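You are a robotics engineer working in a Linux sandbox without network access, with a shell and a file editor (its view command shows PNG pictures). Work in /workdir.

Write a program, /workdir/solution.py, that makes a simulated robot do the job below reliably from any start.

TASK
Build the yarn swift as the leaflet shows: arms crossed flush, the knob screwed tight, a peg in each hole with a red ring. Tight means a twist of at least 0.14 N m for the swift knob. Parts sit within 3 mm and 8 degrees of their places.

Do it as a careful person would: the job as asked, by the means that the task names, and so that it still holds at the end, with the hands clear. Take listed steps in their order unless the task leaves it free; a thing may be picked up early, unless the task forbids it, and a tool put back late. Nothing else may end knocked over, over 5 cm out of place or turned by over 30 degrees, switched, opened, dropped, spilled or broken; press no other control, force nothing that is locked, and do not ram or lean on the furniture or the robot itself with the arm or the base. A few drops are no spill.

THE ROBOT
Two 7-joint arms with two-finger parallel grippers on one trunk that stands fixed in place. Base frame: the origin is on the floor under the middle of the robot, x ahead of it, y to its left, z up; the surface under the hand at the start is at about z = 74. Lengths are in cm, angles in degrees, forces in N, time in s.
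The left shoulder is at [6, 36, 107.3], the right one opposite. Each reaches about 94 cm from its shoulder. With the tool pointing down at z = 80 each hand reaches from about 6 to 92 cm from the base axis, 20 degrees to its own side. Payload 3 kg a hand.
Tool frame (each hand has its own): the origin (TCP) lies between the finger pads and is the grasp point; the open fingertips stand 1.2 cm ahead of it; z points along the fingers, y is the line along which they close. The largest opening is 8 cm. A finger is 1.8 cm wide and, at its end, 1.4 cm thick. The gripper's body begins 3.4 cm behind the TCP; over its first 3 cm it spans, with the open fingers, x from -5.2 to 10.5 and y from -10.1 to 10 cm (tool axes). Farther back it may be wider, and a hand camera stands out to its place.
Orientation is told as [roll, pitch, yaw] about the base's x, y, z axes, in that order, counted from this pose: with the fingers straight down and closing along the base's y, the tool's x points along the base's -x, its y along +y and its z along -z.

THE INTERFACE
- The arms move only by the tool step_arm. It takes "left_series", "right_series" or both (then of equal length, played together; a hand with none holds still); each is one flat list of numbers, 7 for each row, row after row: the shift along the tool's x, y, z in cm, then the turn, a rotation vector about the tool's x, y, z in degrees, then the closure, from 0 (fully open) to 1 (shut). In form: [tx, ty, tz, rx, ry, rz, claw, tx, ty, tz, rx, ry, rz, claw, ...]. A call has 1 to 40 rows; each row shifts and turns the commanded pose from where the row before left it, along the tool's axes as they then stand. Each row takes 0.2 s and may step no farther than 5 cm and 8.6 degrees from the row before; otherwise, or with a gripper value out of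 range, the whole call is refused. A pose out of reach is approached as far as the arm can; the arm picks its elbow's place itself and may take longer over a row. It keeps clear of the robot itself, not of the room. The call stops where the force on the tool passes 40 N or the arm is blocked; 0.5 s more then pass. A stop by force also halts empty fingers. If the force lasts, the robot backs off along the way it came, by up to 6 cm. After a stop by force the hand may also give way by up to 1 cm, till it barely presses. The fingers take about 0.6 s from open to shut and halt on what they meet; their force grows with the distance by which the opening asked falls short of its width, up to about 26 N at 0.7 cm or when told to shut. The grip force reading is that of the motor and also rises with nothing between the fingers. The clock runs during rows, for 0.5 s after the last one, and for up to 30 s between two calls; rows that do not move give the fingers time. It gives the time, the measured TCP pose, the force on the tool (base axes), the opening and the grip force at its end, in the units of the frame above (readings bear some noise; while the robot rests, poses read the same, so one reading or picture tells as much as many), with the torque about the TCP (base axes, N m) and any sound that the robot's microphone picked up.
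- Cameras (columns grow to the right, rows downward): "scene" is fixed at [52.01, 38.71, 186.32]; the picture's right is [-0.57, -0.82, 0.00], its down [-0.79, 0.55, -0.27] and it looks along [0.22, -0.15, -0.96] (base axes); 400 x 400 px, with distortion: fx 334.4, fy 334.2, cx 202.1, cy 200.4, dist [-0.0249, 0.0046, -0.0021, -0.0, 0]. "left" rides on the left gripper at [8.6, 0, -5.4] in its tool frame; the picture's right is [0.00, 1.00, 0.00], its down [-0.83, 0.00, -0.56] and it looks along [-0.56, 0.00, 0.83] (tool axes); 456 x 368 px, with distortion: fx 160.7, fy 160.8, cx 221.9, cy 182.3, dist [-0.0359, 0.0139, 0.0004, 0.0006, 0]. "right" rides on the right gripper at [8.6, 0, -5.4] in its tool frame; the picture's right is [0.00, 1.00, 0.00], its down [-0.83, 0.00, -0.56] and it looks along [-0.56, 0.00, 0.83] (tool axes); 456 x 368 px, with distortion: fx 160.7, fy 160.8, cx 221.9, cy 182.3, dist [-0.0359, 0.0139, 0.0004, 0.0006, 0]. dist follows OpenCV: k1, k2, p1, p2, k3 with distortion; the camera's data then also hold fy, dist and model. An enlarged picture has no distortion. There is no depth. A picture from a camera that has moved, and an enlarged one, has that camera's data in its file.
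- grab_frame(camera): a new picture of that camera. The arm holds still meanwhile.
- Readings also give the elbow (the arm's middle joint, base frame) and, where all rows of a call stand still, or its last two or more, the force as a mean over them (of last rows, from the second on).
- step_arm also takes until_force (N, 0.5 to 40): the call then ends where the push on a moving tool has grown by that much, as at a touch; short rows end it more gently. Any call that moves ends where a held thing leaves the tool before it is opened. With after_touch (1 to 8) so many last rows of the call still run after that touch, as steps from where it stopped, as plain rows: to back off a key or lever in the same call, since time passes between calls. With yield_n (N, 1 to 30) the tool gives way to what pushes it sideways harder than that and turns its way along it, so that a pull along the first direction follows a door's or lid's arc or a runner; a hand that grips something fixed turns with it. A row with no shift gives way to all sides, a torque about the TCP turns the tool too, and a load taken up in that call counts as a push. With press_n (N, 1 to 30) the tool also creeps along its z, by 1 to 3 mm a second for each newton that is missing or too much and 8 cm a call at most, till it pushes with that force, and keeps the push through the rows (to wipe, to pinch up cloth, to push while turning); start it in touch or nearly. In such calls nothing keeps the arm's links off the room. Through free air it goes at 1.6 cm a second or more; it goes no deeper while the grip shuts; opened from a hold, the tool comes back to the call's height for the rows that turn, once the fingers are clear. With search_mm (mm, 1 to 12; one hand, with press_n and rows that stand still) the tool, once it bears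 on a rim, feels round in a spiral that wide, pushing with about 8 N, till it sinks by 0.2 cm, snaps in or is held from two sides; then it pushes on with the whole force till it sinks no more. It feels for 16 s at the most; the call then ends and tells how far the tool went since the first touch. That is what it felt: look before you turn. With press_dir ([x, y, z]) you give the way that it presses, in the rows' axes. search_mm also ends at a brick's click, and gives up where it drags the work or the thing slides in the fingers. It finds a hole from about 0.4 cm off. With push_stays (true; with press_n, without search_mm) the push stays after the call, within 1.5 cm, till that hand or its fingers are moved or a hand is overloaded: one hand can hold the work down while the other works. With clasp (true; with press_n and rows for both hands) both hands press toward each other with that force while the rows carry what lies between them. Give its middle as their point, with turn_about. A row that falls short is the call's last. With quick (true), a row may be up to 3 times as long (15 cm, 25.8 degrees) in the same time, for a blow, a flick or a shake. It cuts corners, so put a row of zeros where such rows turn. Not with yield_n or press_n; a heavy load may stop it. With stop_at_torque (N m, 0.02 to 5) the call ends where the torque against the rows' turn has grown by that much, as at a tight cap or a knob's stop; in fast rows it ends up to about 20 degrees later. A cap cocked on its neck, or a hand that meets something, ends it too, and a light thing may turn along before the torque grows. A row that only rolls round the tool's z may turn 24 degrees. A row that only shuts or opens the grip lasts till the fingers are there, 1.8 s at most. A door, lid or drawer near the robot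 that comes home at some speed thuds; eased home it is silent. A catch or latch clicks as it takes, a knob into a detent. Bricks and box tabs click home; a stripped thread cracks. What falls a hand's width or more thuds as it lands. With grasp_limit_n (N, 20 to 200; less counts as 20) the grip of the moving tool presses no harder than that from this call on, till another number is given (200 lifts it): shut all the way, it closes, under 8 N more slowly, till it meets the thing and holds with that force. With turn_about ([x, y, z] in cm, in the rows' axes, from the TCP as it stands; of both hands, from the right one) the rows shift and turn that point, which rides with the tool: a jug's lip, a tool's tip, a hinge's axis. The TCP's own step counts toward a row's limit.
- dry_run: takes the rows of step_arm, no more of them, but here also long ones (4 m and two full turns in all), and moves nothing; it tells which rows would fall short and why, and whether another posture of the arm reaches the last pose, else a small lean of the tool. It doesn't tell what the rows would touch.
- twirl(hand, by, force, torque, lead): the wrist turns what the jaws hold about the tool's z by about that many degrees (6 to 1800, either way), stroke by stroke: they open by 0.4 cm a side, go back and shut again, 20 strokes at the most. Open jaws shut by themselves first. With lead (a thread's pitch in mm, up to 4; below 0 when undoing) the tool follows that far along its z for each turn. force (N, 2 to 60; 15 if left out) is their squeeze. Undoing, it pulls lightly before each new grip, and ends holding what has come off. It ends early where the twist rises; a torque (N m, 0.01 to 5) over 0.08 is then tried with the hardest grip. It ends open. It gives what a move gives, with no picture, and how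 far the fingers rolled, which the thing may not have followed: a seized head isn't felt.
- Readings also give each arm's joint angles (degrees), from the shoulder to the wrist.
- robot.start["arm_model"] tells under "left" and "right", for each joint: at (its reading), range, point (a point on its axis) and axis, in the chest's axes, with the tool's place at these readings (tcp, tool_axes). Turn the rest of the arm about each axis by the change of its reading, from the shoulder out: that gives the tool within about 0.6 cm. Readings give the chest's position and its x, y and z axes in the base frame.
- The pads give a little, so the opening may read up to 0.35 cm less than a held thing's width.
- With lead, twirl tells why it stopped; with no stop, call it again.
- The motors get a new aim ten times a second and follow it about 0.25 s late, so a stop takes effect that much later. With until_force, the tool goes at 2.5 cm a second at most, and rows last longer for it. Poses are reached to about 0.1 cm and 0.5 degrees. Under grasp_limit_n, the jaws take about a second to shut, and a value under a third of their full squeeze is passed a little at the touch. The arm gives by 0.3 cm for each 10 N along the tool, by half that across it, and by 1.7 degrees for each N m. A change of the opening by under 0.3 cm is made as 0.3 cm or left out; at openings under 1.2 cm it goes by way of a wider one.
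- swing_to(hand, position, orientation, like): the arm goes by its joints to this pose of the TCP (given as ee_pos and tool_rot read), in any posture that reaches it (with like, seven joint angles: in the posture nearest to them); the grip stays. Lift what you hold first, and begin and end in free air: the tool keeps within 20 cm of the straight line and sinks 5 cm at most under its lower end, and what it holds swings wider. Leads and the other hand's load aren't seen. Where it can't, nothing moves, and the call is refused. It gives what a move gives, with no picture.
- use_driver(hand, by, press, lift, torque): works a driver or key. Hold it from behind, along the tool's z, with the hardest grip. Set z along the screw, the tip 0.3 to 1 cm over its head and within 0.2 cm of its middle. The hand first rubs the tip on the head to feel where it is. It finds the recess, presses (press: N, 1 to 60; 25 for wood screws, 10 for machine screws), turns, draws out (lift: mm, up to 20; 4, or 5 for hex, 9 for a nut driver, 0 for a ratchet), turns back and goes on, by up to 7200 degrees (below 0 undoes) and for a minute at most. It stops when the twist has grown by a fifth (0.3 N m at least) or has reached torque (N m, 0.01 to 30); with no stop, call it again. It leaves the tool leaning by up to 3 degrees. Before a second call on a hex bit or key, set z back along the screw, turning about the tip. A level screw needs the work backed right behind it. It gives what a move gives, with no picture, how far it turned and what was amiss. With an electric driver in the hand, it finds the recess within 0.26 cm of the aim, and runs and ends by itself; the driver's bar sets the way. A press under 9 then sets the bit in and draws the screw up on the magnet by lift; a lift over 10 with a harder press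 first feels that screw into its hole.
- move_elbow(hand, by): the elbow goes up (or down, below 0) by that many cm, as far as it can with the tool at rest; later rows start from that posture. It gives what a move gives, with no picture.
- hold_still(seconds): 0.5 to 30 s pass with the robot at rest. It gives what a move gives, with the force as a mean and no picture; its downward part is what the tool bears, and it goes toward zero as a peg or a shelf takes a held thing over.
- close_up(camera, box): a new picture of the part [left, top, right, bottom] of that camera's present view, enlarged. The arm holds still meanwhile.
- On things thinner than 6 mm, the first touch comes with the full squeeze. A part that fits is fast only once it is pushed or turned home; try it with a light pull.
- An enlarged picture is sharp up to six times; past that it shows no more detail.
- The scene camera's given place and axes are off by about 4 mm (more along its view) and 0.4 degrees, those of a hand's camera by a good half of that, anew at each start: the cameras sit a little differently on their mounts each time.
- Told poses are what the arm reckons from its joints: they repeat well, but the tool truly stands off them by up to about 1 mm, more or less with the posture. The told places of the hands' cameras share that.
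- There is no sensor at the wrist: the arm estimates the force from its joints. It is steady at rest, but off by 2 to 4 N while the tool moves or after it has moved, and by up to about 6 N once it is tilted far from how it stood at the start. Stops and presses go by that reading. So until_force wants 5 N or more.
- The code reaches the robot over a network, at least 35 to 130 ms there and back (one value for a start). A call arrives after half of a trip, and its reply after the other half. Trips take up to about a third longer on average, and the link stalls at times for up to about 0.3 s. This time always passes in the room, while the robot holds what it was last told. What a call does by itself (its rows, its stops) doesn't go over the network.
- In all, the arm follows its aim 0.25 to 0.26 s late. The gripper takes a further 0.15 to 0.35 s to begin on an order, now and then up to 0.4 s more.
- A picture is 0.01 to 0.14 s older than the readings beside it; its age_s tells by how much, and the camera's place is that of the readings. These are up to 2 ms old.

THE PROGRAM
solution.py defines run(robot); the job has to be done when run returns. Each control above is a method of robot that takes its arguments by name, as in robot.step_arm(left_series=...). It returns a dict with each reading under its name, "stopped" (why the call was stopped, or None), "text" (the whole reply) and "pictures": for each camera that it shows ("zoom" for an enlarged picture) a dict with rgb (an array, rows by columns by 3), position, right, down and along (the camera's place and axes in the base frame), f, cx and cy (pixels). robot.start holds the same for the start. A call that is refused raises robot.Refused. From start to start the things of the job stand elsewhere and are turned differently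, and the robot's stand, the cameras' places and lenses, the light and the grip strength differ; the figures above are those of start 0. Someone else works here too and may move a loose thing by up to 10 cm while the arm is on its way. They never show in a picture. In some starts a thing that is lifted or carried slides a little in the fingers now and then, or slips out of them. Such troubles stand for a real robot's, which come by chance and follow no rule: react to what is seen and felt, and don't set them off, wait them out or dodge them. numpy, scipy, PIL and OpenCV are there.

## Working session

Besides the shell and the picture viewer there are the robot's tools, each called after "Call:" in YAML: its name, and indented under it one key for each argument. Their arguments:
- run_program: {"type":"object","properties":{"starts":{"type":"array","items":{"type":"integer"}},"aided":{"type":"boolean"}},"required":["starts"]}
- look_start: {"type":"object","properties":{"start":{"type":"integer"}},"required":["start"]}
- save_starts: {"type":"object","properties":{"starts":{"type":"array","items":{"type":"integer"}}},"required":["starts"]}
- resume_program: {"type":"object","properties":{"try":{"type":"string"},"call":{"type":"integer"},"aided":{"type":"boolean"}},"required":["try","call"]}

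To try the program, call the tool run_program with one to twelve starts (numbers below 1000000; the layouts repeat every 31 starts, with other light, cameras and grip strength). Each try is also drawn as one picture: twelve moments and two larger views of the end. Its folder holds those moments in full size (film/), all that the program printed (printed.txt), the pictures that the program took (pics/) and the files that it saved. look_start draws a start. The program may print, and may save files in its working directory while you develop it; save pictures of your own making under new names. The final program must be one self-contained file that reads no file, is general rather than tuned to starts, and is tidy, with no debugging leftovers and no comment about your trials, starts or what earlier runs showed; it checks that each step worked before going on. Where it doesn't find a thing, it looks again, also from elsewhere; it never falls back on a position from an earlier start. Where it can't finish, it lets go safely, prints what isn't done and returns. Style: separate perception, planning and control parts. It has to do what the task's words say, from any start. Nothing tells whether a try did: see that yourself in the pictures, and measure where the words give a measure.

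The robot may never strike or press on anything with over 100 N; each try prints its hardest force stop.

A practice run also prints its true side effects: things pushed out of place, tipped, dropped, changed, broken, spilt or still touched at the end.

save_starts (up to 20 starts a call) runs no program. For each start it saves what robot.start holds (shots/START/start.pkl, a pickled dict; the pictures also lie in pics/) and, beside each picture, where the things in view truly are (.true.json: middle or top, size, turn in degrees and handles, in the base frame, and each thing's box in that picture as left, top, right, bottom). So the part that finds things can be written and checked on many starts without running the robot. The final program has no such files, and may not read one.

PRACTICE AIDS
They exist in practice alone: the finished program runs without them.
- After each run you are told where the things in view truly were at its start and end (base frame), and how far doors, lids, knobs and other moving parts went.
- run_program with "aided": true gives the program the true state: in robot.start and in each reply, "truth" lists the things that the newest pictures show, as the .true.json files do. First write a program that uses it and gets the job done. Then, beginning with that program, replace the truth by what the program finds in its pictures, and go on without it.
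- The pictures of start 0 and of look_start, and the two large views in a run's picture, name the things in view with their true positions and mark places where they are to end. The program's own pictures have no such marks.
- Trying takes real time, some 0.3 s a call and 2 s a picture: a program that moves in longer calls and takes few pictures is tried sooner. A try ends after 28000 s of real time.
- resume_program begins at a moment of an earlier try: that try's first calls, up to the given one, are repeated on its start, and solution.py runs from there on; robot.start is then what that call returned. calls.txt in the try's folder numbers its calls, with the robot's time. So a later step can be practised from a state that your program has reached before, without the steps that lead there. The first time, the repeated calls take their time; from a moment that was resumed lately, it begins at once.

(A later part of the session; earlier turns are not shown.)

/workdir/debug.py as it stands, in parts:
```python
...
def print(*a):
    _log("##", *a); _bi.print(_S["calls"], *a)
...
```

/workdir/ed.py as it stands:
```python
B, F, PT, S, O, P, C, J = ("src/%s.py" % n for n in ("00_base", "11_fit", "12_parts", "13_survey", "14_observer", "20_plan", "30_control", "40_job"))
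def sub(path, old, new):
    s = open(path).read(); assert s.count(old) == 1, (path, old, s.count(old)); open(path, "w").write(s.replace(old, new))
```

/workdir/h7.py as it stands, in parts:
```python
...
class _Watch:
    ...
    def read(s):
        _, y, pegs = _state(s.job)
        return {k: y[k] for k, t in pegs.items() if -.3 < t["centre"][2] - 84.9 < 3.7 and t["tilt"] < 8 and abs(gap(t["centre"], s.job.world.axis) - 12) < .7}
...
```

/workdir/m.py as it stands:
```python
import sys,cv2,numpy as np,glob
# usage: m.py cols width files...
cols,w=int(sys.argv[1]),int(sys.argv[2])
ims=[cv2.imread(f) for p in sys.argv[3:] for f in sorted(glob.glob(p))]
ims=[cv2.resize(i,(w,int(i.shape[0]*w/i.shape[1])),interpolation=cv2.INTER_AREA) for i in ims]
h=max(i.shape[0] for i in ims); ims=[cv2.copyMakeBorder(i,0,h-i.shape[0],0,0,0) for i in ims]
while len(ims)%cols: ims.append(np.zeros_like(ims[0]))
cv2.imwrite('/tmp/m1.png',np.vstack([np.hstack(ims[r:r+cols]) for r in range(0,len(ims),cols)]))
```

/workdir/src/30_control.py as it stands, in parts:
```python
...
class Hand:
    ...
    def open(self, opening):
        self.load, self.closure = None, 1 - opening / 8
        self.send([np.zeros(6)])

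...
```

```bash
cd /workdir && cat t11.py; sed -n 1,60p src/12_parts.py; cat build.sh; ls shots | wc -l
```

```text
from t6 import *
import time
class FakeHand:
    def __init__(s,n): s.name=n; s.load=None; s.closure=0
    @property
    def grip(s): return inverse(s.held)
class Fake(Job):
    def __init__(s,dd):
        s.world=World(); s.world.__dict__.update(copy.deepcopy(dd)); s.world.redness={a:np.array([0,1.,0]) for a in ARMS}
        s.planner=Planner(s.world); s.hands={n:FakeHand(n) for n in HANDS}; s.tight=False; s.in_doubt=False; s.o=[]; s.t=time.time()
    def say(s,x): s.o.append(x+('(%.0fs)'%(time.time()-s.t) if time.time()-s.t>3 else '')); s.t=time.time()
    def fetch(s,name,purpose):
        g=purpose(s.planner,name,HANDS); h=s.hands[g.hand]; h.load=name; h.origin=s.world.take(name); h.held=inverse(g.grip); h.pose=g.pose@g.grip
        s.say('%s:%s t%.0f c%.1f'%(name[:5],g.hand[0],np.degrees(np.arctan2(g.grip[0,2],-g.grip[2,2])),g.cost)); return h
    def carry_to(s,h,pose,up):
        if pose is None: raise Setback('no place')
        r=s.planner.route(h.name,shifted(h.pose,2.5*UP),shifted(pose,up*UP)@h.grip,3,(h.load,h.held))
        if r is None: s.say('NOROUTE!!!')
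        h.pose=pose@h.grip
    def lay_at(s,h,pose):
        s.carry_to(h,pose,3)
        if lean_of(pose)>1 and lean_of(pose)<24: pose=level(np.r_[pose[:2,3],TABLE])
        s.say('LAY %s l%.0f'%(middle_of(h.load,pose)[:2].round(),lean_of(pose))); s.world.move(h.load,pose); h.load=None
    def thread_on(s,h):
        _,p=s.planner.seat(h.load,h.name,h.grip); s.carry_to(h,p,SPINDLE_TOP-SEAT[h.load]+2.5); s.world.mount(h.load,p); h.load=None
    def screw_down(s): s.tight=True
    def plant(s,h):
        _,hole,p=s.planner.best_hole(h.load,h.name,h.grip); s.carry_to(h,p,4.5); s.world.mount(h.load,p); h.load=None
    def rack_peg(s,h):
        _,p=s.planner.rack_place(h.load,h.name,h.grip); s.carry_to(h,p,4); s.world.move(h.load,p); s.say('RACKED'); h.load=None
    def inspect(s,name=None): pass
    def slide(s,sl):
        s.say('SLIDE %s %s %.0f'%(sl.arm[:3],sl.shift[:2].round(),sl.angle)); s.world.move(sl.arm,slide_path(s.world.poses[sl.arm],sl.shift,sl.angle,50.)[-1]@s.world.poses[sl.arm])
    def push(s,h,name,exits):
        p=s.planner.push(name,exits,h.load,h.name,h.grip)
        if p.start is None: s.say('NOPUSH'); return False
        s.say('PUSH %s l%.0f'%(p.shift[:2].round(),lean_of(p.start))); s.carry_to(h,p.start,4); h.pose=shifted(h.pose,p.shift+2*UP)
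        q=shifted(s.world.poses[name],0.85*p.shift); s.world.move(name,q)
        m=middle_of(name,q)
        if gap(m,s.world.axis)>BASE_RADIUS and lowest(q,part_of(name).boxes)>1: s.world.move(name,shifted(q,-BASE_TOP*UP+2*(m-s.world.axis)*[1,1,0]/8))
        return True
    def go(s,n=24):
        try:
            for i in range(n):
                if s.advance(): return True
            s.say('LOOP!!!')
        except Setback as e: s.say('SETBACK!!! %s'%e)
        return False
if __name__=='__main__':
  for k,dd in enumerate(pickle.load(open('worlds.pkl','rb'))):
    if len(sys.argv)>1 and str(k) not in sys.argv[1:]: continue
    t=time.time(); J=Fake(dd); J.go(); print(k,' | '.join(J.o),'%.0fs'%(time.time()-t),flush=True)


# =============================================================================
# Perception: the parts of the kit, each with its origin in the middle of its underside
# =============================================================================

TABLE = 74.0
BASE_RADIUS, BASE_TOP, HUB_TOP, SPINDLE_TOP = 7.95, 2.0, 4.0, 8.4
ARM_LENGTH, ARM_WIDTH, ARM_HEIGHT = 35.0, 3.4, 2.0
HOLE_RADII = (8.5, 12.0, 15.5)
PEG_LENGTH, TENON = 10.8, 1.5
RACK_HEIGHT, RACK_HOLES = 2.0, (-7.5, -2.5, 2.5, 7.5)
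ARMS = ("lower arm", "upper arm")
PEGS = ("peg 1", "peg 2", "peg 3", "peg 4")
SEAT = {"ring": 4.0, "lower arm": 5.0, "upper arm": 5.0, "knob": 7.2}

Part = namedtuple("Part", "shape boxes balls")


def box(half_x, half_y, bottom, top):
    return [(-half_x, -half_y, bottom), (half_x, half_y, top)]


def balls(xs, ys, zs, radius):
    return np.array([(x, y, z, radius) for x in xs for y in ys for z in zs])


def ball_ring(ring_radius, z, radius):
    points, _ = circle(ring_radius, (0, 0, z), radius)
    return np.c_[points, np.full(len(points), radius)]


def block(half_x, half_y, top):
    corners = itertools.product((-half_x, half_x), (-half_y, half_y), (0, top))
    edges = [(a, b) for a, b in itertools.combinations(corners, 2) if np.count_nonzero(np.subtract(a, b)) == 1]
    return Blocks([box(half_x, half_y, 0, top)], edges, [])


def swift_arm(notch_up):
    end, side, notch, top = ARM_LENGTH / 2, ARM_WIDTH / 2, 1.75, ARM_HEIGHT
    cut, whole = (top, 0.0) if notch_up else (0.0, top)
    boxes = [[(-end, -side, 0), (-notch, side, top)], [(notch, -side, 0), (end, side, top)],
             box(notch + 0.1, side, *sorted((whole, top / 2)))]
    flank = [(-end, whole), (end, whole), (end, cut), (notch, cut), (notch, top / 2),
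             (-notch, top / 2), (-notch, cut), (-end, cut)]
    edges = []
    for (x, z), (x2, z2) in zip(flank, flank[1:] + flank[:1]):
        edges += [((x, y, z), (x2, y, z2)) for y in (-side, side)] + [((x, -side, z), (x, side, z))]
    marks = [(0.445, (0, 0, top / 2 if notch_up else top))]
    for x, radius in itertools.product(HOLE_RADII, (1.04, 0.642, 0.525)):
        marks += [(radius, (way * x, 0, top + 0.02)) for way in (-1, 1)]
    return Part(Blocks(boxes, edges, marks), np.array(boxes),
                balls(np.linspace(-16.6, 16.6, 29), (-0.75, 0.75), (1.0,), 1.15))


PARTS = {
    "foot": Part(
        Turned([(0, 0), (7.78, 0), (7.95, 0.28), (7.95, 1.61), (7.36, 2.0), (3.4, 2.0), (2.2, 3.0),
                (2.2, HUB_TOP), (0.392, HUB_TOP), (0.392, 7.27), (0.4, 7.28), (0.4, 8.26),
                (0.298, 8.42), (0, 8.42)], creases=(7, 8, 9, 12), spacing=0.2),
#!/bin/bash
# usage: build.sh [final] | build.sh [STATEFILE|-] [HOOKFILE]
cd /workdir; cat src/[0-9]*.py > solution.py
if [ "$1" != final ]; then
  cat debug.py >> solution.py
  [ -f "$1" ] && echo "_STATE = \"$(base64 -w0 $1)\"" >> solution.py
  [ -f "$2" ] && cat $2 >> solution.py
fi
python3 -m py_compile solution.py && wc -l solution.py
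31
```

```bash
cd /workdir && cat lg.sh zz.sh; cat h9.py | sed -n 1,40p; ls runs | tail -15; cat src/9* dbg* 2>/dev/null | head -80; ls
```

```text
#!/bin/bash
# lg.sh RUNDIR FROM TO [width] : log lines between calls
awk -F'[][]' -v a=$2 -v b=$3 '{split($2,x," "); if (x[1]+0>=a && x[1]+0<=b) print}' runs/$1*/log.txt | grep -v "advance\|put_back.*None" | sed -E 's/^\[ *([0-9]+) +[0-9.]+\] */\1 /; s/  +/ /g; s/\[ /[/g' | cut -c1-${4:-150}
#!/bin/bash
d=$(ls -d runs/* | tail -1); grep -h "ZZ\|SOUND\|STOP\|##\|Error\|File" $d/log.txt | sed -E 's/^\[ *([0-9]+) +([0-9.]+)\] *(ZZ )?/\2 /; s/, /,/g' | sed "s/c\././g" | cut -c1-${1:-700}
def _hook(job):
    world = job.world
    hand, g = job.reach_for("peg 1", Planner.pick_plainly); home = hand.pose; base = world.poses["peg 1"][:3, 3]
    def own():
        o = [t for t in job.robot.grab_frame(camera="scene")["truth"] if "peg" in t["name"] and gap(t["centre"], base) < 1.5]
        return "%.1f/%d" % (o[0]["centre"][2], o[0]["tilt"]) if o else "X"
    for w, up in ((1.36, .45), (1.45, .45), (1.6, .45), (1.36, .7), (1.45, .7), (1.6, .7), (1.6, 1.0)):
        hand.glide(hand.aligned(shifted(home, (up + .4) * UP))); hand.glide(hand.aligned(shifted(home, up * UP))); z = hand.pose[2, 3]
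        hand.close(); w0 = hand.width; a = own()
        hand.probe(shifted(hand.pose, 1.25 * UP), step=0.25); b = own()
        hand.closure = 1 - w / 8; hand.send([np.array([0, 0, 0.002, 0, 0, 0])]); ws = [hand.width]; c = [own() for _ in range(4)]
        hand.rest(); ws.append(hand.width); c.append(own())
        hand.probe(shifted(hand.pose, -1.75 * UP), step=0.25)
        _log("ZZ", w, "up %.2f" % (z - home[2, 3]), w0, a, b, ws, " ".join(c), own()); hand.open(2.6)
    return True
_HOOK = _hook
042_start173
042_start174
042_start175
042_start176
042_start177
042_start178
043_start167
044_start173
045_start173
046_start173
047_start173
048_start173
049_start173
050_start173
051_start173
__pycache__
build.sh
bundle.py
cal3.pkl
debug.py
dev.py
e1.py
e10.py
e11.py
e12.py
e2.py
e3.py
e4.py
e5.py
e6.py
e7.py
e8.py
e9.py
ed.py
good_v1.py
h1.py
h2.py
h3.py
h4.py
h5.py
h6.py
h7.py
h8.py
h9.py
hx.py
jt.py
lg.sh
m.py
mk6.py
mont.py
pics
runs
shots
snap.py
solution.py
src
src_v1
src_v2
src_v3
start0
stats.py
t1.py
t10.py
t11.py
t12.py
t2.py
t3.py
t4.py
t5.py
t6.py
t7.py
t8.py
t9.py
t_dump.py
t_edge.py
t_mont.py
t_mount.py
t_reach.py
worlds.pkl
xlib.py
zz.sh
```

```bash
cd /workdir && cat debug.py | cut -c1-170 | head -70; for r in 167 168 174 175 177 178; do echo == $r; grep -h "SOUND\|etback" runs/042_start$r/log.txt | sed -E 's/  +/ /g' | cut -c1-130 | head -7; done
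```

```text
# ---------------- development hooks (not part of the final program) ----------------
import pickle as _pk, time as _tm, traceback as _tb, builtins as _bi, zlib as _zl, base64 as _b64
np.set_printoptions(precision=2, suppress=True, linewidth=200)
_S = dict(n=0, calls=0, last=None, robot=None, job=None); _KEEP = False; _STATE = None; _HOOK = None
def _t(): return "[%4d %6.1f]" % (_S["calls"], _S["last"]["time_s"] if _S["last"] else 0)
def _log(*a):
    with open("log.txt", "a") as f: _bi.print(_t(), *a, file=f)
def print(*a):
    _log("##", *a); _bi.print(_S["calls"], *a)
def _ps(p): return "None" if p is None else "%s y%.1f l%.1f" % (p[:3, 3], yaw_of(p), lean_of(p))
class _Robot:
    def __init__(s, r): s._r = r; s.start = r.start; s.Refused = r.Refused
    def __getattr__(s, k):
        f = getattr(s._r, k)
        def g(**a):
            r = f(**a); _S["calls"] += 1
            if "time_s" in r: _S["last"] = r
            if k in ("step_arm", "swing_to", "move_elbow"):
                h = a.get("hand") or ("left" if "left_series" in a else "right")
                with open("joints.txt", "a") as jf: _bi.print(_S["calls"], h, r[h + "_ee_pos"], r[h + "_tool_rot"], r[h + "_joint angles"], r[h + "_elbow"], file=jf)
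            if r.get("truth"): _S["truth"] = r["truth"]
            if r.get("stopped"):
                h = "left" if "left_series" in a else "right"
                _log("   STOP", r["stopped"][:70], r[h + "_ee_pos"], r[h + "_contact_force"])
            for l in r.get("text", "").split("\n"):
                if "heard" in l: _log("   SOUND", l)
            return r
        return g
def _truth(*keys):
    return " ".join("%s%s y%s t%s" % (t["name"][:9], t["centre"], t.get("yaw"), t.get("tilt")) for t in _S.get("truth", []) if any(k in t["name"] for k in keys))
def _draw(m, txt):
    ims = []
    for e in m.edges[:3]:
        im = cv2.resize(e.view.rgb[:, :, ::-1].astype(np.uint8), (684, 552), interpolation=cv2.INTER_CUBIC); k = 684 / e.view.size[0]
        hit = ((np.abs(e.offsets) < 1.5) & (e.weights > 0.4)).any(-1)
        for q, h in zip(e.pixels, hit):
            cv2.circle(im, (int(round((q[0] + .5) * k - .5)), int(round((q[1] + .5) * k - .5))), 1, (0, 255, 0) if h else (255, 0, 255), -1)
        ims.append(im)
    im = np.hstack(ims) if ims else np.zeros((50, 300, 3), np.uint8); cv2.putText(im, txt, (3, 16), 0, .55, (0, 255, 255), 1); return im
def _dump(v): return dict(rgb=v.rgb.astype(np.uint8), focal=v.focal, centre=v.centre, lens=v.lens, camera=v.camera, tool=v.tool, screens=v.screens)
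_match = Observer.match
def _match2(self, hand, wide, name, pose, spread, focus=None):
    m = _match(self, hand, wide, name, pose, spread, focus); _S["n"] += 1; _S["m"] = m; d = inverse(pose) @ m.pose
    txt = "f%03d %s %s%s sup %.2f n%d" % (_S["n"], hand.name[0], "held " * (hand.load == name), name, m.support, m.count)
    _log("  ", txt, _ps(m.pose), "d", d[:3, 3], Rotation.from_matrix(d[:3, :3]).as_rotvec(degrees=True))
    cv2.imwrite("f%03d.jpg" % _S["n"], _draw(m, txt), [1, 80])
    if 0.3 < m.support < 0.72 or _KEEP: _pk.dump(dict(views=[_dump(e.view) for e in m.edges], name=name, pose=pose, spread=spread, result=m.pose), open("f%03d.pkl" % _S["
    return m
Observer.match = _match2
_id = Observer.identify
def _id2(self, hand, name, hint, views):
    _S["n"] += 1; _pk.dump(dict(views=[_dump(v) for v in views], world=self.world.__dict__, name=name, hint=hint, truth=_S.get("truth")), open("i%03d.pkl" % _S["n"], "wb"
    r = _id(self, hand, name, hint, views); p = self.world.poses.get(name, hint)
    m = fit_outline(self.screened(hand, name, views), part_of(name).shape, p, (1e-3, 0, 0, 0, 0, 0))
    _log("   i%03d identify" % _S["n"], name, r, "hint", _ps(hint), "->", _ps(p), "mid", middle_of(name, p), "sup %.2f" % m.support, _truth(name.split()[0] if name not in
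    cv2.imwrite("i%03d.jpg" % _S["n"], _draw(m, "i%03d %s %s %.2f" % (_S["n"], name, r, m.support)), [1, 80]); return r
Observer.identify = _id2
_ss = Observer.start_survey
def _ss2(self, views):
    _S["n"] += 1; _log("survey s%03d" % _S["n"])
    cv2.imwrite("s%03d.jpg" % _S["n"], np.hstack([v.rgb[:, :, ::-1] for v in views]).astype(np.uint8))
    _pk.dump(dict(views=[_dump(v) for v in views], world=self.world.__dict__, truth=_S.get("truth")), open("s%03d.pkl" % _S["n"], "wb"))
    return _ss(self, views)
Observer.start_survey = _ss2
_fm = fit_mount
def fit_mount(tools, sightings, mount, height):
    r = _fm(tools, sightings, mount, height); d = inverse(mount) @ r[0]
    _pk.dump((tools, sightings, mount), open("cal%d.pkl" % _S["calls"], "wb"))
== 167
[ 478 543.3] SOUND heard: thud, thud
[ 548 641.7] ## setback: no hand can get at the peg 4
[ 570 701.6] ## setback: no hand can get at the peg 4
[ 592 759.6] ## setback: no hand can get at the peg 4
[ 613 815.8] ## setback: no hand can get at the peg 4
[ 635 872.8] ## setback: no hand can get at the peg 4
[ 657 929.6] ## setback: no hand can get at the peg 4
== 168
[ 105 125.3] ## setback: the ring isn't where it was last seen
[ 261 332.9] ## setback: the foot isn't where it was last seen
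[ 756 870.4] SOUND heard: thud, thud, thud
[1148 1432.0] ## setback: no hand can get at the peg 2
[1423 1855.0] ## setback: no hand can get at the peg 2
[1650 2217.9] ## setback: no hand can get at the peg 2
[1799 2470.5] ## setback: the right hand didn't get to its place (None)
== 174
[ 585 650.6] SOUND heard: thud
[ 586 651.9] SOUND heard: thud
[ 589 653.0] ## setback: the peg 1 isn't where it was last seen
[ 857 1087.8] ## setback: the right hand has no clear way
[ 860 1089.6] ## setback: the right hand has no clear way
[ 863 1091.4] ## setback: the right hand has no clear way
[ 866 1093.1] ## setback: the right hand has no clear way
== 175
[ 205 233.1] ## setback: the upper arm slipped out of the fingers
[ 671 749.8] SOUND heard: thud, thud, thud, thud
[1047 1289.0] ## setback: the right hand has no clear way
[1051 1292.7] ## setback: the right hand has no clear way
[1371 1776.2] ## setback: no hand can get at the peg 3
[1592 2124.7] ## setback: no hand can get at the peg 3
[1734 2356.6] ## setback: no hand can get at the peg 3
== 177
[ 661 822.2] ## setback: the peg 4 isn't where it was last seen
[ 834 1091.7] SOUND heard: thud
[1104 1574.8] ## setback: the peg 2 isn't where it was last seen
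== 178
[ 96 119.6] ## setback: moved: ring
[ 204 266.4] ## setback: the upper arm slipped out of the fingers
[ 580 712.1] SOUND heard: thud
[ 583 713.2] ## setback: the peg 1 isn't where it was last seen
[ 716 919.2] ## setback: the left hand didn't get to its place (stopped in row 5 (left hand): the force on the tool passed its lim
[ 801 1024.5] ## setback: the right hand didn't get to its place (None)
[ 806 1032.2] ## setback: the right hand didn't get to its place (None)
```

```bash
cd /workdir && for s in "174 578 590" "177 650 662" "178 574 584"; do set -- $s; echo == $1; ./lg.sh 042_start$1 $2 $3 170 | tail -6; grep -E "^ *($(seq -s'|' $(($3-7)) $3))[ :.]" runs/042_start$1/calls.txt | cut -c1-110; done; sed -n 60,85p src/12_parts.py
```

```text
== 174
583 -> depth_in_hole right r12.0 out.y -1.0 | aimed x 0.04 y 0.01 z -0.42 | seen x -0.04 y 0.01 | dlean 0.0 dyaw -0.5 0.43
585 SOUND heard: thud
586 SOUND heard: thud
589 f073 r peg 1 sup 0.22 n420 [69.46 6.56 79.62] y29.2 l1.4 d [-0.26 0.89 0.09] [1.32 -0.32 0.01]
589 ## setback: the peg 1 isn't where it was last seen
589 look_around
583 647.5 s close_up
584 649.0 s step_arm
585 650.6 s step_arm
586 651.9 s step_arm
587 653.0 s hold_still
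588 653.0 s grab_frame
589 653.1 s close_up
590 657.2 s step_arm
== 177
655 f082 r lower arm sup 0.96 n656 [61.25 3.88 79.08] y-101.0 l0.1 d [-0. -0.03 0.01] [0.01 -0.04 -0.04]
655 -> depth_in_hole right r12.0 out.y +1.0 | aimed x -0.02 y 0.06 z -0.51 | seen x -0.04 y 0.05 | dlean 0.0 dyaw -0.0 0.51
661 f083 r peg 4 sup 0.23 n362 [63.83 15.78 79.16] y-10.4 l0.6 d [0.25 0.15 -0.38] [0.15 -0.63 -0. ]
661 ## setback: the peg 4 isn't where it was last seen
661 look_around
655 816.8 s close_up
656 818.4 s step_arm
657 819.7 s step_arm
658 821.1 s step_arm
659 822.2 s hold_still
660 822.4 s grab_frame
661 822.5 s close_up
662 827.1 s step_arm
== 178
577 -> depth_in_hole right r12.0 out.y -1.0 | aimed x -0.04 y -0.04 z -0.42 | seen x -0.01 y -0.02 | dlean 0.3 dyaw -0.2 0.36
580 SOUND heard: thud
583 f067 r peg 1 sup 0.24 n374 [70.63 -0.88 79.4 ] y23.0 l1.7 d [0.27 0.14 -0.11] [-1.53 -0.79 -0.01]
583 ## setback: the peg 1 isn't where it was last seen
583 look_around
584 -> square_up left
577 708.2 s close_up
578 709.7 s step_arm
579 710.7 s step_arm
580 712.1 s step_arm
581 713.2 s hold_still
582 713.2 s grab_frame
583 713.3 s close_up
584 714.2 s swing_to
                (0.298, 8.42), (0, 8.42)], creases=(7, 8, 9, 12), spacing=0.2),
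        np.array([box(7.4, 3.1, 0, 2), box(3.1, 7.4, 0, 2), box(5.7, 5.7, 0, 2),
                  box(2.0, 2.0, 2, HUB_TOP), box(0.4, 0.4, HUB_TOP, SPINDLE_TOP)]),
        np.vstack([ball_ring(r, 0.8, 1.1) for r in (7.0, 5.3, 3.6)] + [ball_ring(1.3, 3.0, 1.1),
                  balls((0,), (0,), np.arange(4.4, 8.1, 0.6), 0.45)])),
    "ring": Part(
        Turned([(0, 0), (1.5, 0), (1.5, 1.0), (0, 1.0)], creases=(2,), marks=[(0.427, 1.0)], spacing=0.1),
        np.array([box(1.55, 0.9, 0, 1), box(0.9, 1.55, 0, 1), box(1.3, 1.3, 0, 1)]),
        ball_ring(1.0, 0.5, 0.65)),
    "lower arm": swift_arm(notch_up=True),
    "upper arm": swift_arm(notch_up=False),
    "knob": Part(
        Turned([(0, 0), (1.094, 0), (1.094, 0.62), (1.682, 1.12), (1.682, 2.07), (1.5, 2.31), (0, 2.6)],
               spacing=0.1),
        np.array([box(1.75, 1.0, 1.0, 2.5), box(1.0, 1.75, 1.0, 2.5), box(1.45, 1.45, 1.0, 2.5),
                  box(1.1, 1.1, 0, 1.0)]),
        np.vstack([ball_ring(0.7, 1.55, 1.1), balls((0,), (0,), (0.7,), 1.2)])),
    "peg": Part(
        Turned([(0, 0), (0.35, 0), (0.498, 0.22), (0.498, TENON), (0.795, TENON), (0.795, 2.2),
                (0.648, 3.0), (0.648, 9.2), (0.89, 10.0), (0.6, PEG_LENGTH), (0, PEG_LENGTH)], spacing=0.12),
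        np.array([box(0.55, 0.55, 0, TENON), box(0.85, 0.85, TENON, PEG_LENGTH)]),
        balls((0,), (0,), np.linspace(0.7, 9.95, 13), 0.9)),
    "rack": Part(block(10.0, 2.21, RACK_HEIGHT), np.array([box(10.0, 2.21, 0, RACK_HEIGHT)]),
                 balls(np.linspace(-9, 9, 16), (-1.25, 0.0, 1.25), (1.0,), 1.15)),
}
```

```bash
cd /workdir && cat > solution.py <<'E'
def run(robot):
    for k in range(12):
        r = robot.grab_frame(camera="scene" if k else "right")
        print(r.get("time_s"), [(t["centre"], t.get("tilt"), t.get("yaw")) for t in r["truth"] if "peg" in t["name"] and abs(t["centre"][2]-79.9) > .06])
E
```

```text
(no output)
```

Call:
resume_program:
  try: "042_start178"
  call: 579
  aided: true

```text
start 178: the program ran to its end; ended at 712 s after 12 calls; force stops 0; side effects: none; picture: runs/052_start178/film.png
truly, at the start (base frame, cm): swift foot middle [74.3, 12.0, 78.2], turned 145.0 degrees; bearing ring middle [74.6, -2.3, 74.5], turned -180.0 degrees; lower swift arm middle [83.5, 29.7, 75.0], turned 7.0 degrees; upper swift arm middle [80.7, 52.1, 75.0], turned -18.0 degrees; skein peg middle [81.0, -11.0, 79.9], turned -90.0 degrees; skein peg middle [81.0, -16.0, 79.9], turned -90.0 degrees; skein peg middle [81.0, -21.0, 79.9], turned -90.0 degrees; skein peg middle [81.0, -26.0, 79.9], turned -90.0 degrees; swift knob middle [64.0, -13.8, 75.3], turned -45.0 degrees
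truly, at the end (base frame, cm): swift foot middle [65.8, 9.9, 78.2], turned 94.0 degrees; bearing ring middle [65.8, 9.9, 78.5], turned -29.0 degrees; lower swift arm middle [65.8, 9.9, 80.0], turned -66.0 degrees; upper swift arm middle [65.8, 9.9, 80.0], turned 24.0 degrees; skein peg middle [81.0, -11.0, 79.9], turned -90.0 degrees; skein peg middle [76.2, 23.2, 75.8], turned 55.0 degrees; skein peg middle [81.0, -21.0, 79.9], turned -90.0 degrees; skein peg middle [70.5, -1.2, 84.8], turned -81.0 degrees; swift knob middle [65.8, 9.9, 82.5], turned 86.0 degrees
None [([77.3, 14.3, 84.6], 8, 9.0), ([70.7, -1.2, 84.4], 3, -83.0)]
None [([77.3, 14.8, 85.8], 6, 10.0), ([70.4, -0.7, 85.6], 5, -85.0)]
None [([77.6, 14.2, 85.7], 12, 10.0), ([70.6, -1.3, 84.5], 4, -81.0)]
None [([77.7, 14.6, 85.1], 11, 10.0), ([70.6, -0.6, 85.1], 4, -81.0)]
None [([77.5, 14.5, 85.4], 10, 9.0), ([70.6, -1.3, 85.1], 6, -79.0)]
None [([76.9, 14.7, 85.2], 4, 10.0), ([71.0, -1.2, 84.9], 3, -80.0)]
None [([75.6, 17.9, 95.8], 38, -12.0), ([71.2, -1.0, 84.2], 4, -77.0)]
None [([74.6, 20.1, 95.1], 67, -30.0), ([71.4, -0.8, 84.9], 2, -78.0)]
None [([73.5, 22.6, 86.9], 98, -157.0), ([71.3, -0.4, 84.8], 3, -78.0)]
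None [([73.9, 23.6, 76.2], 83, -115.0), ([71.4, -0.9, 85.1], 3, -76.0)]
None [([74.8, 23.5, 77.8], 120, 127.0), ([71.4, -0.9, 84.8], 4, -77.0)]
None [([76.1, 23.0, 75.1], 86, 45.0), ([71.0, -1.1, 85.0], 4, -79.0)]
```

```bash
cd /workdir && cat > solution.py <<'E'
def run(robot):
    def show(n):
        for k in range(n):
            r = robot.grab_frame(camera="scene")
            print(" ".join("%s/%s" % (t["centre"], t.get("tilt")) for t in r["truth"] if "peg" in t["name"] and abs(t["centre"][2]-79.9) > .06).replace(", ", ","))
    show(3)
    robot.step_arm(right_series=[0,0,0.002,0,0,0,1-2.6/8]); print("open"); show(6)
E
```

```text
(no output)
```

Call:
resume_program:
  try: "042_start178"
  call: 578
  aided: true

```text
start 178: the program ran to its end; ended at 712 s after 10 calls; force stops 0; side effects: none; picture: runs/053_start178/film.png
truly, at the start (base frame, cm): swift foot middle [74.3, 12.0, 78.2], turned 145.0 degrees; bearing ring middle [74.6, -2.3, 74.5], turned -180.0 degrees; lower swift arm middle [83.5, 29.7, 75.0], turned 7.0 degrees; upper swift arm middle [80.7, 52.1, 75.0], turned -18.0 degrees; skein peg middle [81.0, -11.0, 79.9], turned -90.0 degrees; skein peg middle [81.0, -16.0, 79.9], turned -90.0 degrees; skein peg middle [81.0, -21.0, 79.9], turned -90.0 degrees; skein peg middle [81.0, -26.0, 79.9], turned -90.0 degrees; swift knob middle [64.0, -13.8, 75.3], turned -45.0 degrees
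truly, at the end (base frame, cm): swift foot middle [65.8, 10.0, 78.2], turned 95.0 degrees; bearing ring middle [65.8, 10.0, 78.5], turned -28.0 degrees; lower swift arm middle [65.8, 9.9, 80.0], turned -67.0 degrees; upper swift arm middle [65.8, 9.9, 80.0], turned 22.0 degrees; skein peg middle [81.0, -11.0, 79.9], turned -90.0 degrees; skein peg middle [76.9, 14.4, 84.9], turned -30.0 degrees; skein peg middle [81.0, -21.0, 79.9], turned -90.0 degrees; skein peg middle [70.5, -1.2, 84.9], turned -112.0 degrees; swift knob middle [65.8, 10.0, 82.5], turned 86.0 degrees
[76.9,14.4,84.9]/0 [70.5,-1.1,85.1]/1
[76.9,14.4,84.9]/0 [70.5,-1.1,85.1]/1
[76.9,14.4,84.9]/0 [70.5,-1.1,85.1]/1
open
[76.9,14.4,84.9]/0 [70.5,-1.1,84.9]/1
[76.9,14.4,84.9]/0 [70.4,-1.2,84.9]/1
[76.9,14.4,84.9]/0 [70.4,-1.2,84.9]/0
[76.9,14.4,84.9]/0 [70.5,-1.2,84.9]/0
[76.9,14.4,84.9]/0 [70.4,-1.2,84.9]/0
[76.9,14.4,84.9]/0 [70.4,-1.2,84.9]/0
```

Call:
resume_program:
  try: "042_start174"
  call: 584
  aided: true

```text
start 174: the program ran to its end; ended at 651 s after 10 calls; force stops 0; side effects: none; picture: runs/054_start174/film.png
truly, at the start (base frame, cm): swift foot middle [64.4, 16.3, 78.2], turned -3.0 degrees; bearing ring middle [58.6, 1.1, 74.5], turned 157.0 degrees; lower swift arm middle [75.2, 34.1, 75.0], turned -17.0 degrees; upper swift arm middle [73.0, 52.7, 75.0], turned -9.0 degrees; skein peg middle [76.0, -11.0, 79.9], turned -90.0 degrees; skein peg middle [76.0, -16.0, 79.9], turned -90.0 degrees; skein peg middle [76.0, -21.0, 79.9], turned -90.0 degrees; skein peg middle [76.0, -26.0, 79.9], turned -90.0 degrees; swift knob middle [68.2, -13.7, 75.3], turned -22.0 degrees
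truly, at the end (base frame, cm): swift foot middle [64.4, 16.2, 78.2], turned -83.0 degrees; bearing ring middle [64.3, 16.3, 78.5], turned 101.0 degrees; lower swift arm middle [64.4, 16.3, 80.0], turned 119.0 degrees; upper swift arm middle [64.4, 16.3, 80.0], turned -152.0 degrees; skein peg middle [53.7, 10.7, 84.9], turned 163.0 degrees; skein peg middle [75.0, 21.9, 84.9], turned 7.0 degrees; skein peg middle [58.6, 26.9, 84.9], turned 73.0 degrees; skein peg middle [70.2, 5.8, 84.9], turned -71.0 degrees; swift knob middle [64.4, 16.2, 82.5], turned 88.0 degrees; leaflet middle [109.5, 11.2, 87.3], turned -82.0 degrees
[53.7,10.7,84.9]/0 [75.0,21.9,84.9]/0 [58.6,26.9,84.9]/0 [70.1,5.8,85.1]/0
[53.7,10.7,84.9]/0 [75.0,21.9,84.9]/0 [58.6,26.9,84.9]/0 [70.1,5.8,85.2]/0
[53.7,10.7,84.9]/0 [75.0,21.9,84.9]/0 [58.6,26.9,84.9]/0 [70.1,5.8,85.2]/0
open
[53.7,10.7,84.9]/0 [75.0,21.9,84.9]/0 [58.6,26.9,84.9]/0 [70.2,5.8,84.9]/0
[53.7,10.7,84.9]/0 [75.0,21.9,84.9]/0 [58.6,26.9,84.9]/0 [70.2,5.8,84.9]/0
[53.7,10.7,84.9]/0 [75.0,21.9,84.9]/0 [58.6,26.9,84.9]/0 [70.2,5.8,84.9]/0
[53.7,10.7,84.9]/0 [75.0,21.9,84.9]/0 [58.6,26.9,84.9]/0 [70.2,5.8,84.9]/0
[53.7,10.7,84.9]/0 [75.0,21.9,84.9]/0 [58.6,26.9,84.9]/0 [70.2,5.8,84.9]/0
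[53.7,10.7,84.9]/0 [75.0,21.9,84.9]/0 [58.6,26.9,84.9]/0 [70.2,5.8,84.9]/0
```

Call:
resume_program:
  try: "042_start177"
  call: 656
  aided: true

```text
start 177: the program ran to its end; ended at 821 s after 10 calls; force stops 0; side effects: none; picture: runs/055_start177/film.png
truly, at the start (base frame, cm): swift foot middle [65.6, 1.2, 78.2], turned 172.0 degrees; bearing ring middle [90.3, -11.1, 74.5], turned 175.0 degrees; lower swift arm middle [74.8, 24.8, 75.0], turned 33.0 degrees; upper swift arm middle [81.9, 53.0, 75.0], turned 173.0 degrees; skein peg middle [76.0, -11.0, 79.9], turned -90.0 degrees; skein peg middle [76.0, -16.0, 79.9], turned -90.0 degrees; skein peg middle [76.0, -21.0, 79.9], turned -90.0 degrees; skein peg middle [76.0, -26.0, 79.9], turned -90.0 degrees; swift knob middle [79.7, -1.4, 75.3], turned 159.0 degrees
truly, at the end (base frame, cm): swift foot middle [61.2, 3.9, 78.2], turned 145.0 degrees; bearing ring middle [61.2, 3.9, 78.5], turned 18.0 degrees; lower swift arm middle [61.2, 3.9, 80.0], turned -101.0 degrees; upper swift arm middle [61.2, 3.8, 80.0], turned 170.0 degrees; skein peg middle [63.5, 15.7, 84.9], turned -144.0 degrees; skein peg middle [76.1, -16.1, 79.9], turned -91.0 degrees; skein peg middle [73.1, 1.8, 84.9], turned -56.0 degrees; skein peg middle [59.0, -8.0, 84.9], turned -123.0 degrees; swift knob middle [61.2, 3.9, 82.5], turned -65.0 degrees
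[63.5,15.7,85.1]/0 [73.1,1.8,84.9]/0 [59.0,-8.0,84.9]/0
[63.5,15.7,85.1]/0 [73.1,1.8,84.9]/0 [59.0,-8.0,84.9]/0
[63.5,15.7,85.1]/0 [73.1,1.8,84.9]/0 [59.0,-8.0,84.9]/0
open
[63.5,15.7,84.9]/0 [73.1,1.8,84.9]/0 [59.0,-8.0,84.9]/0
[63.5,15.7,84.9]/0 [73.1,1.8,84.9]/0 [59.0,-8.0,84.9]/0
[63.5,15.7,84.9]/0 [73.1,1.8,84.9]/0 [59.0,-8.0,84.9]/0
[63.5,15.7,84.9]/0 [73.1,1.8,84.9]/0 [59.0,-8.0,84.9]/0
[63.5,15.7,84.9]/0 [73.1,1.8,84.9]/0 [59.0,-8.0,84.9]/0
[63.5,15.7,84.9]/0 [73.1,1.8,84.9]/0 [59.0,-8.0,84.9]/0
```

```bash
cd /workdir && cat t6.py | head -20 && python3 - <<'E'
from ed import *
s=open('t11.py').read()
s=s.replace("s.name=n; s.load=None; s.closure=0","s.name=n; s.load=None; s.closure=0; s.heard_thud=False; s.calibrations_left=0")
open('t11.py','w').write(s)
E
./build.sh final; (timeout 550 python3 t11.py $(seq 0 15) > /tmp/a.txt & timeout 550 python3 t11.py $(seq 16 30) > /tmp/b.txt; wait); cat /tmp/a.txt /tmp/b.txt | sed -E 's/ \| /|/g; s/peg [0-9]:/p/g; s/(ring|lower|upper|knob):([lr]) t-?[0-9]+ c[0-9.]+/\1\2/g; s/foot:([lr]) t-?[0-9]+ c[0-9.]+/F\1/; s/SLIDE [a-z]+ \[[-0. ]+\]/SPIN/g; s/ringr\|lowerl\|upperl\|knobr/../; s/ l0//g' | cut -c1-220
```

```text
from dev import *
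import re
def sets():
    out={}
    for d in glob.glob('runs/01[234]_start*'): out[int(d.split('start')[1])%31]=d
    return [out[k] for k in sorted(out)]
def survey_views(d): return [loadview(d+'/s%d'%i,'left' if i<2 else 'right') for i in range(4)]
def truth(d):
    T={}
    for t in pickle.load(open(d+'/truth.pkl','rb')):
        n={'swift foot':'foot','bearing ring':'ring','lower swift arm':'lower arm','upper swift arm':'upper arm','swift knob':'knob','skein peg':'peg'}.get(t['name'],t['name'])
        T.setdefault(n,[]).append(t)
    return T
if __name__=='__main__':
  rows={}
  for d in sets():
    T=truth(d)
    for v in survey_views(d):
        L=np.log(cv2.GaussianBlur(v.rgb,(0,0),0.7)+6); ch=np.dstack([L[...,0]-L[...,1],L[...,2]-L[...,1],L[...,1]])
        G=np.stack(np.meshgrid(np.arange(60,88),v.eye[1]+np.arange(-25,25),[74.]),-1).reshape(-1,3)
2392 solution.py
0 Fl|LAY [66. 11.]|knobl|LAY [81. 28.]|ringl|lowerl|upperl|knobl|pr t0 c3.2|SPIN -75|pr t0 c3.0|SPIN -90|pr t0 c3.4|SPIN -90|pr t8 c3.9 10s
1 ..|pr t0 c3.1|pr t0 c4.5|pr t4 c5.2|SPIN -90|pr t0 c2.7 4s
2 Fl|LAY [61.  5.]|..|pr t0 c3.5|SPIN -75|pr t0 c3.5|SPIN -90|pr t0 c3.5|SPIN -90|pr t0 c3.0 8s
3 Fl|LAY [66.  7.]|ringl|lowerl|upperl|knobr|pr t0 c3.3|SPIN -75|pr t0 c3.3|SPIN -90|pr t0 c3.0|SPIN -90|pr t0 c3.3 7s
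4 Fl|LAY [62. 11.]|pr t0 c5.8(21s)|PUSH [-1.  5.] l15(11s)|PUSH [-1.  5.] l15(9s)|RACKED|ringl|lowerl|upperl|knobr|pr t0 c3.0|SPIN -75|pr t0 c2.8|SPIN -90|pr t0 c3.0|SPIN -90|pr t0 c2.7 49s
5 Fr|LAY [62.  6.]|..|pr t0 c3.5|SPIN -75|pr t0 c3.5|SPIN -90|pr t0 c3.6|SPIN -90|pr t0 c3.1 9s
6 Fl|LAY [66. 13.]|..|pr t0 c3.5|SPIN -75|pr t0 c3.6|SPIN -90|pr t0 c3.4|SPIN -90|pr t4 c3.8 9s
7 Fl|LAY [61.  8.]|..|pr t0 c3.6|SPIN -75|pr t0 c3.6|SPIN -90|pr t0 c3.6|SPIN -90|pr t0 c3.2 10s
8 Fl|LAY [64.  1.]|knobr|LAY [ 66. -22.]|..|pr t0 c3.3|pr t0 c4.7|SPIN -75|pr t0 c3.3|pr t0 c5.9 9s
9 ringl|lowerl|upperl|knobr|pr t0 c3.3|SPIN -90|pr t0 c3.3|SPIN -90|pr t0 c3.1|SPIN -90|pr t0 c3.0 6s
10 Fl|LAY [64.  1.]|pr t0 c4.8(11s)|PUSH [-4.  0.] l30|RACKED|knobr|LAY [ 81. -45.]|..|pr t0 c3.3|pr t0 c4.7|SPIN -75|pr t0 c3.3|pr t0 c5.9 23s
11 Fl|LAY [61.  5.]|ringr|SLIDE low [-5.  0.] 0|lowerl|upperl|knobr|pr t0 c3.1|SPIN -75|pr t0 c3.0|SPIN -90|pr t0 c2.8|SPIN -90|pr t0 c2.6 8s
12 Fr|LAY [66. -3.]|..|pr t0 c3.3|pr t0 c5.6|SPIN -75|pr t0 c3.3|SPIN 165|pr t0 c2.9 7s
13 Fl|LAY [62. 16.]|..|pr t0 c3.5|SPIN -75|pr t0 c3.5|SPIN -90|pr t0 c3.3|SPIN -90|pr t0 c3.2 8s
14 Fl|LAY [66.  0.]|..|pr t0 c3.2|SPIN -75|pr t0 c3.2|SPIN -90|pr t0 c3.0|SPIN -90|pr t0 c2.8 8s
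15 Fl|LAY [59. 20.]|pr t0 c6.0(33s)|PUSH [-1.  5.] l15(10s)|PUSH [0. 4.] l15(6s)|RACKED|knobl|LAY [66. -2.]|ringl|lowerl|upperl|knobr|pr t0 c3.3|SPIN -75|pr t0 c3.0|SPIN -90|pr t0 c3.3|pl t4 c4.8 59s
16 knobl|LAY [66. -8.]|ringl|lowerl|upperl|knobl|pr t0 c3.7|SPIN -90(3s)|pr t0 c3.7|SPIN -90|pr t0 c3.7|SPIN -90|pr t0 c3.3 11s
17 Fl|LAY [63.  2.]|ringl|lowerl|upperl|SPIN 45|knobr|pr t0 c3.5|SPIN 45|pr t0 c2.9|pr t0 c4.8|SPIN 90|pr t0 c2.7 8s
18 Fl|LAY [61. 27.]|ringl|lowerl|upperl|knobl|pr t12 c5.2(4s)|SPIN 60|pr t0 c3.7|SPIN 90|pr t0 c3.9|SPIN 90|pr t0 c3.7 12s
19 ringl|lowerl|upperl|knobr|pr t0 c3.4|SPIN -90|pr t0 c3.4|SPIN -90|pr t0 c3.2|SPIN -90|pr t0 c3.1 6s
20 Fl|LAY [62. 10.]|knobl|LAY [ 64. -12.]|..|pr t0 c3.7|SPIN -75|pr t0 c3.7|SPIN -90|pr t0 c3.8|SPIN -90|pr t0 c3.3 11s
21 Fl|LAY [61.  5.]|..|pr t0 c3.1|SPIN -75|pr t0 c3.0|SPIN -90|pr t0 c2.7|SPIN -90|pr t0 c2.6 7s
22 Fl|LAY [61.  4.]|pr t0 c6.9(27s)|PUSH [-5. -1.] l30(11s)|PUSH [-1. -4.] l15(12s)|RACKED|knobr|LAY [ 66. -18.]|..|pr t0 c3.0|pr t8 c5.5|SPIN 105|pr t0 c2.7|SPIN 90|pr t0 c2.6 61s
23 Fl|LAY [66. 10.]|..|pr t0 c3.4|SPIN -75|pr t0 c3.4|SPIN -90|pr t0 c3.2|SPIN -90|pr t4 c3.6 8s
24 Fl|LAY [66.  5.]|knobr|LAY [ 71. -18.]|..|pr t0 c3.2|SPIN -75|pr t0 c3.2|SPIN -90|pr t0 c3.0|SPIN -90|pr t0 c3.3 10s
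25 Fl|LAY [61. 15.]|ringl|lowerl|upperl|knobr|pr t0 c3.0|SPIN -75|pr t0 c2.7|SPIN -90|pr t0 c3.0|pl t8 c5.1 8s
26 Fl|LAY [62. 13.]|..|pr t0 c3.4|SPIN -75|pr t0 c3.4|SPIN -90|pr t0 c3.4|SPIN -90|pr t0 c3.0 9s
27 Fl|LAY [61. 12.]|knobr|LAY [ 58. -20.]|..|pr t0 c3.1|pl t8 c5.3|SPIN 90|pr t0 c3.1|SPIN 90|pr t0 c2.8 10s
28 Fl|LAY [62. 11.]|ringl|lowerl|upperl|knobr|pr t0 c3.1|SPIN -75|pr t0 c2.8|SPIN -90|pr t0 c3.0|SPIN -90|pr t0 c2.7 7s
29 Fl|LAY [62. 15.]|pr t-4 c8.6(49s)|PUSH [-2.  4.] l15(12s)|PUSH [-1. -5.] l15(11s)|PUSH [0. 5.] l15(12s)|PUSH [-1.  5.] l15(10s)|PUSH [-1.  4.] l15(3s)|RACKED|knobl|LAY [81. 25.]|ringl|lowerl|upperl|knobl|pr t0 c3.0|SP
30 Fl|LAY [61. 11.]|..|pr t0 c3.8|SPIN -75|pr t0 c3.6|SPIN -90|pr t0 c3.9|SPIN -90|pr t0 c3.4 8s
```

```bash
cd /workdir && grep -ho "depth_in_hole [a-z]* r[0-9.]*" runs/0[34]*/log.txt | sort | uniq -c; echo; ./lg.sh 042_start169 215 245 150 | tail -16; echo; ./lg.sh 042_start176 225 300 150 | cut -c1-150 | tail -26
```

```text
      1 depth_in_hole left r12.0
     89 depth_in_hole right r12.0

215 -> close width 3.28
216 thread_on right:knob
222 f026 r held knob sup 0.87 n220 [65.99 -1.1 84.84] y-164.7 l0.4 d [-0.07 0.02 -0.06] [0.53 -0.02 -0. ]
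223 f027 r foot sup 0.90 n215 [66.16 -1.17 73.96] y-31.6 l0.0 d [0.13 0.04 -0.05] [0. 0. 0.]
226 start_thread right:knob
227 STOP stopped in row 6 (right hand): the force on the tool changed by as muc [66.24, -1.18, 84.43] [-0.6, -0.8, 1.4]
229 screw_down
230 -> square_up left
236 SOUND heard: thud
238 f028 r knob sup 0.30 n304 [66.6 -0.76 82.56] y0.0 l0.0 d [0.33 0.42 0.2 ] [0. 0. 0.]
238 ## setback: the knob isn't where it was last seen
238 look_around
239 -> square_up left

225 f024 r held knob sup 0.84 n222 [61.12 4.94 84.82] y-158.2 l0.6 d [-0.06 0.01 -0.04] [0.22 -0.29 -0. ]
226 f025 r held knob sup 0.83 n224 [61.11 4.95 84.81] y-158.2 l0.6 d [-0.06 0. -0.05] [0.36 -0.25 0. ]
227 f026 r held knob sup 0.83 n224 [61.11 4.94 84.8 ] y-158.2 l0.9 d [-0.05 0.01 -0.06] [0.55 -0.37 -0. ]
228 f027 r foot sup 0.91 n213 [60.94 4.8 73.89] y-29.4 l0.0 d [0.1 -0.1 -0.14] [0. 0. 0.]
231 start_thread right:knob
234 screw_down
235 -> square_up left
243 f028 r knob sup 0.86 n310 [60.16 4.23 81.79] y0.0 l0.0 d [-0.71 -0.57 -0.01] [0. 0. 0.]
246 -> close width 3.29
256 f029 r knob sup 0.27 n330 [60.51 4.24 82. ] y0.0 l0.0 d [0.34 0.01 0.21] [0. 0. 0.]
256 ## setback: the knob isn't where it was last seen
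256 look_around
267 survey s030
267 inspect
271 f031 l foot sup 0.45 n246 [61.01 4.87 74. ] y-2.4 l0.0 d [0.7 0.71 0. ] [0. 0. 0.]
271 ## setback: the foot isn't where it was last seen
271 look_around
280 survey s032
280 inspect
282 -> square_up left
286 f033 r foot sup 0.21 n240 [76.67 -24.91 74. ] y-11.0 l0.0 d [-1.06 -1.46 0. ] [0. 0. -0.]
286 ## setback: the foot isn't where it was last seen
286 look_around
296 survey s034
296 inspect
298 -> square_up left
```

```bash
cd /workdir && for r in 169 176; do awk '$1>=225 && $1<=256' runs/042_start$r/joints.txt | grep right | cut -d'[' -f1-3 | tr -d ' ' | tr '\n' ' ' | cut -c1-1100; echo; echo; done; python3 m.py 1 1500 runs/042_start169/f028.jpg runs/042_start176/f028.jpg runs/042_start176/f029.jpg runs/042_start176/f031.jpg
```

```text
225right[66.2,-1.13,85.05][-0.1,0.2,-164.7] 226right[66.22,-1.15,84.66][-0.1,0.2,-164.7] 227right[66.24,-1.18,84.43][-0.1,0.2,-164.7] 228right[66.24,-1.17,84.41][0.1,0.2,-60.8] 229right[66.2,-1.15,84.41][0.0,0.2,-60.9] 231right[66.21,-1.15,84.42][0.0,0.2,-60.9] 232right[66.21,-1.2,84.28][0.3,-0.2,9.2] 233right[66.28,-1.25,84.22][0.0,-0.4,78.6] 234right[66.31,-1.21,84.27][-0.4,-0.3,147.9] 235right[66.24,-1.22,84.24][-0.2,0.1,-142.4] 240right[64.86,0.21,95.06][0.2,0.1,-44.7] 243right[65.23,-2.89,95.05][0.0,0.0,59.7] 246right[68.18,-1.76,95.02][0.2,-0.3,165.1] 250right[61.91,-3.63,101.98][0.0,-0.4,30.0] 256right[65.11,0.57,92.59][-0.5,0.1,-59.9] 


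229right[60.93,4.79,85.58][-0.1,0.5,-158.2] 230right[60.9,4.85,84.96][-0.4,0.6,-158.5] 231right[61.02,4.84,84.67][-0.4,0.6,-158.5] 232right[60.9,4.78,83.93][-0.2,0.5,-158.5] 233right[60.85,4.79,83.84][-0.2,0.6,-54.7] 234right[60.84,4.77,83.73][-0.2,0.6,-54.8] 236right[60.84,4.78,83.75][-0.2,0.6,-54.8] 237right[60.83,4.8,83.76][0.4,0.4,15.7] 238right[60.82,4.75,83.73][0.7,-0.6,85.1] 239right[60.83,4.75,83.79][-0.5,-0.7,154.9] 240right[60.9,4.77,83.82][-0.5,0.0,-135.6] 244right[60.11,4.25,84.14][-0.5,0.0,-136.5] 245right[60.18,4.23,83.92][-0.5,-0.1,-136.5] 246right[60.19,4.23,83.93][-0.5,-0.1,-136.5] 247right[60.89,4.76,83.95][-0.5,-0.1,-136.5] 248right[60.98,4.79,83.83][-0.1,0.1,-60.8] 249right[60.89,4.8,83.75][-0.1,0.1,-60.3] 250right[60.95,4.73,83.75][0.2,0.2,10.7] 251right[60.98,4.75,83.77][0.1,0.0,81.9] 252right[60.96,4.81,83.78][-0.1,-0.2,152.5] 253right[61.0,4.81,83.8][-0.1,-0.1,-136.4] 
```

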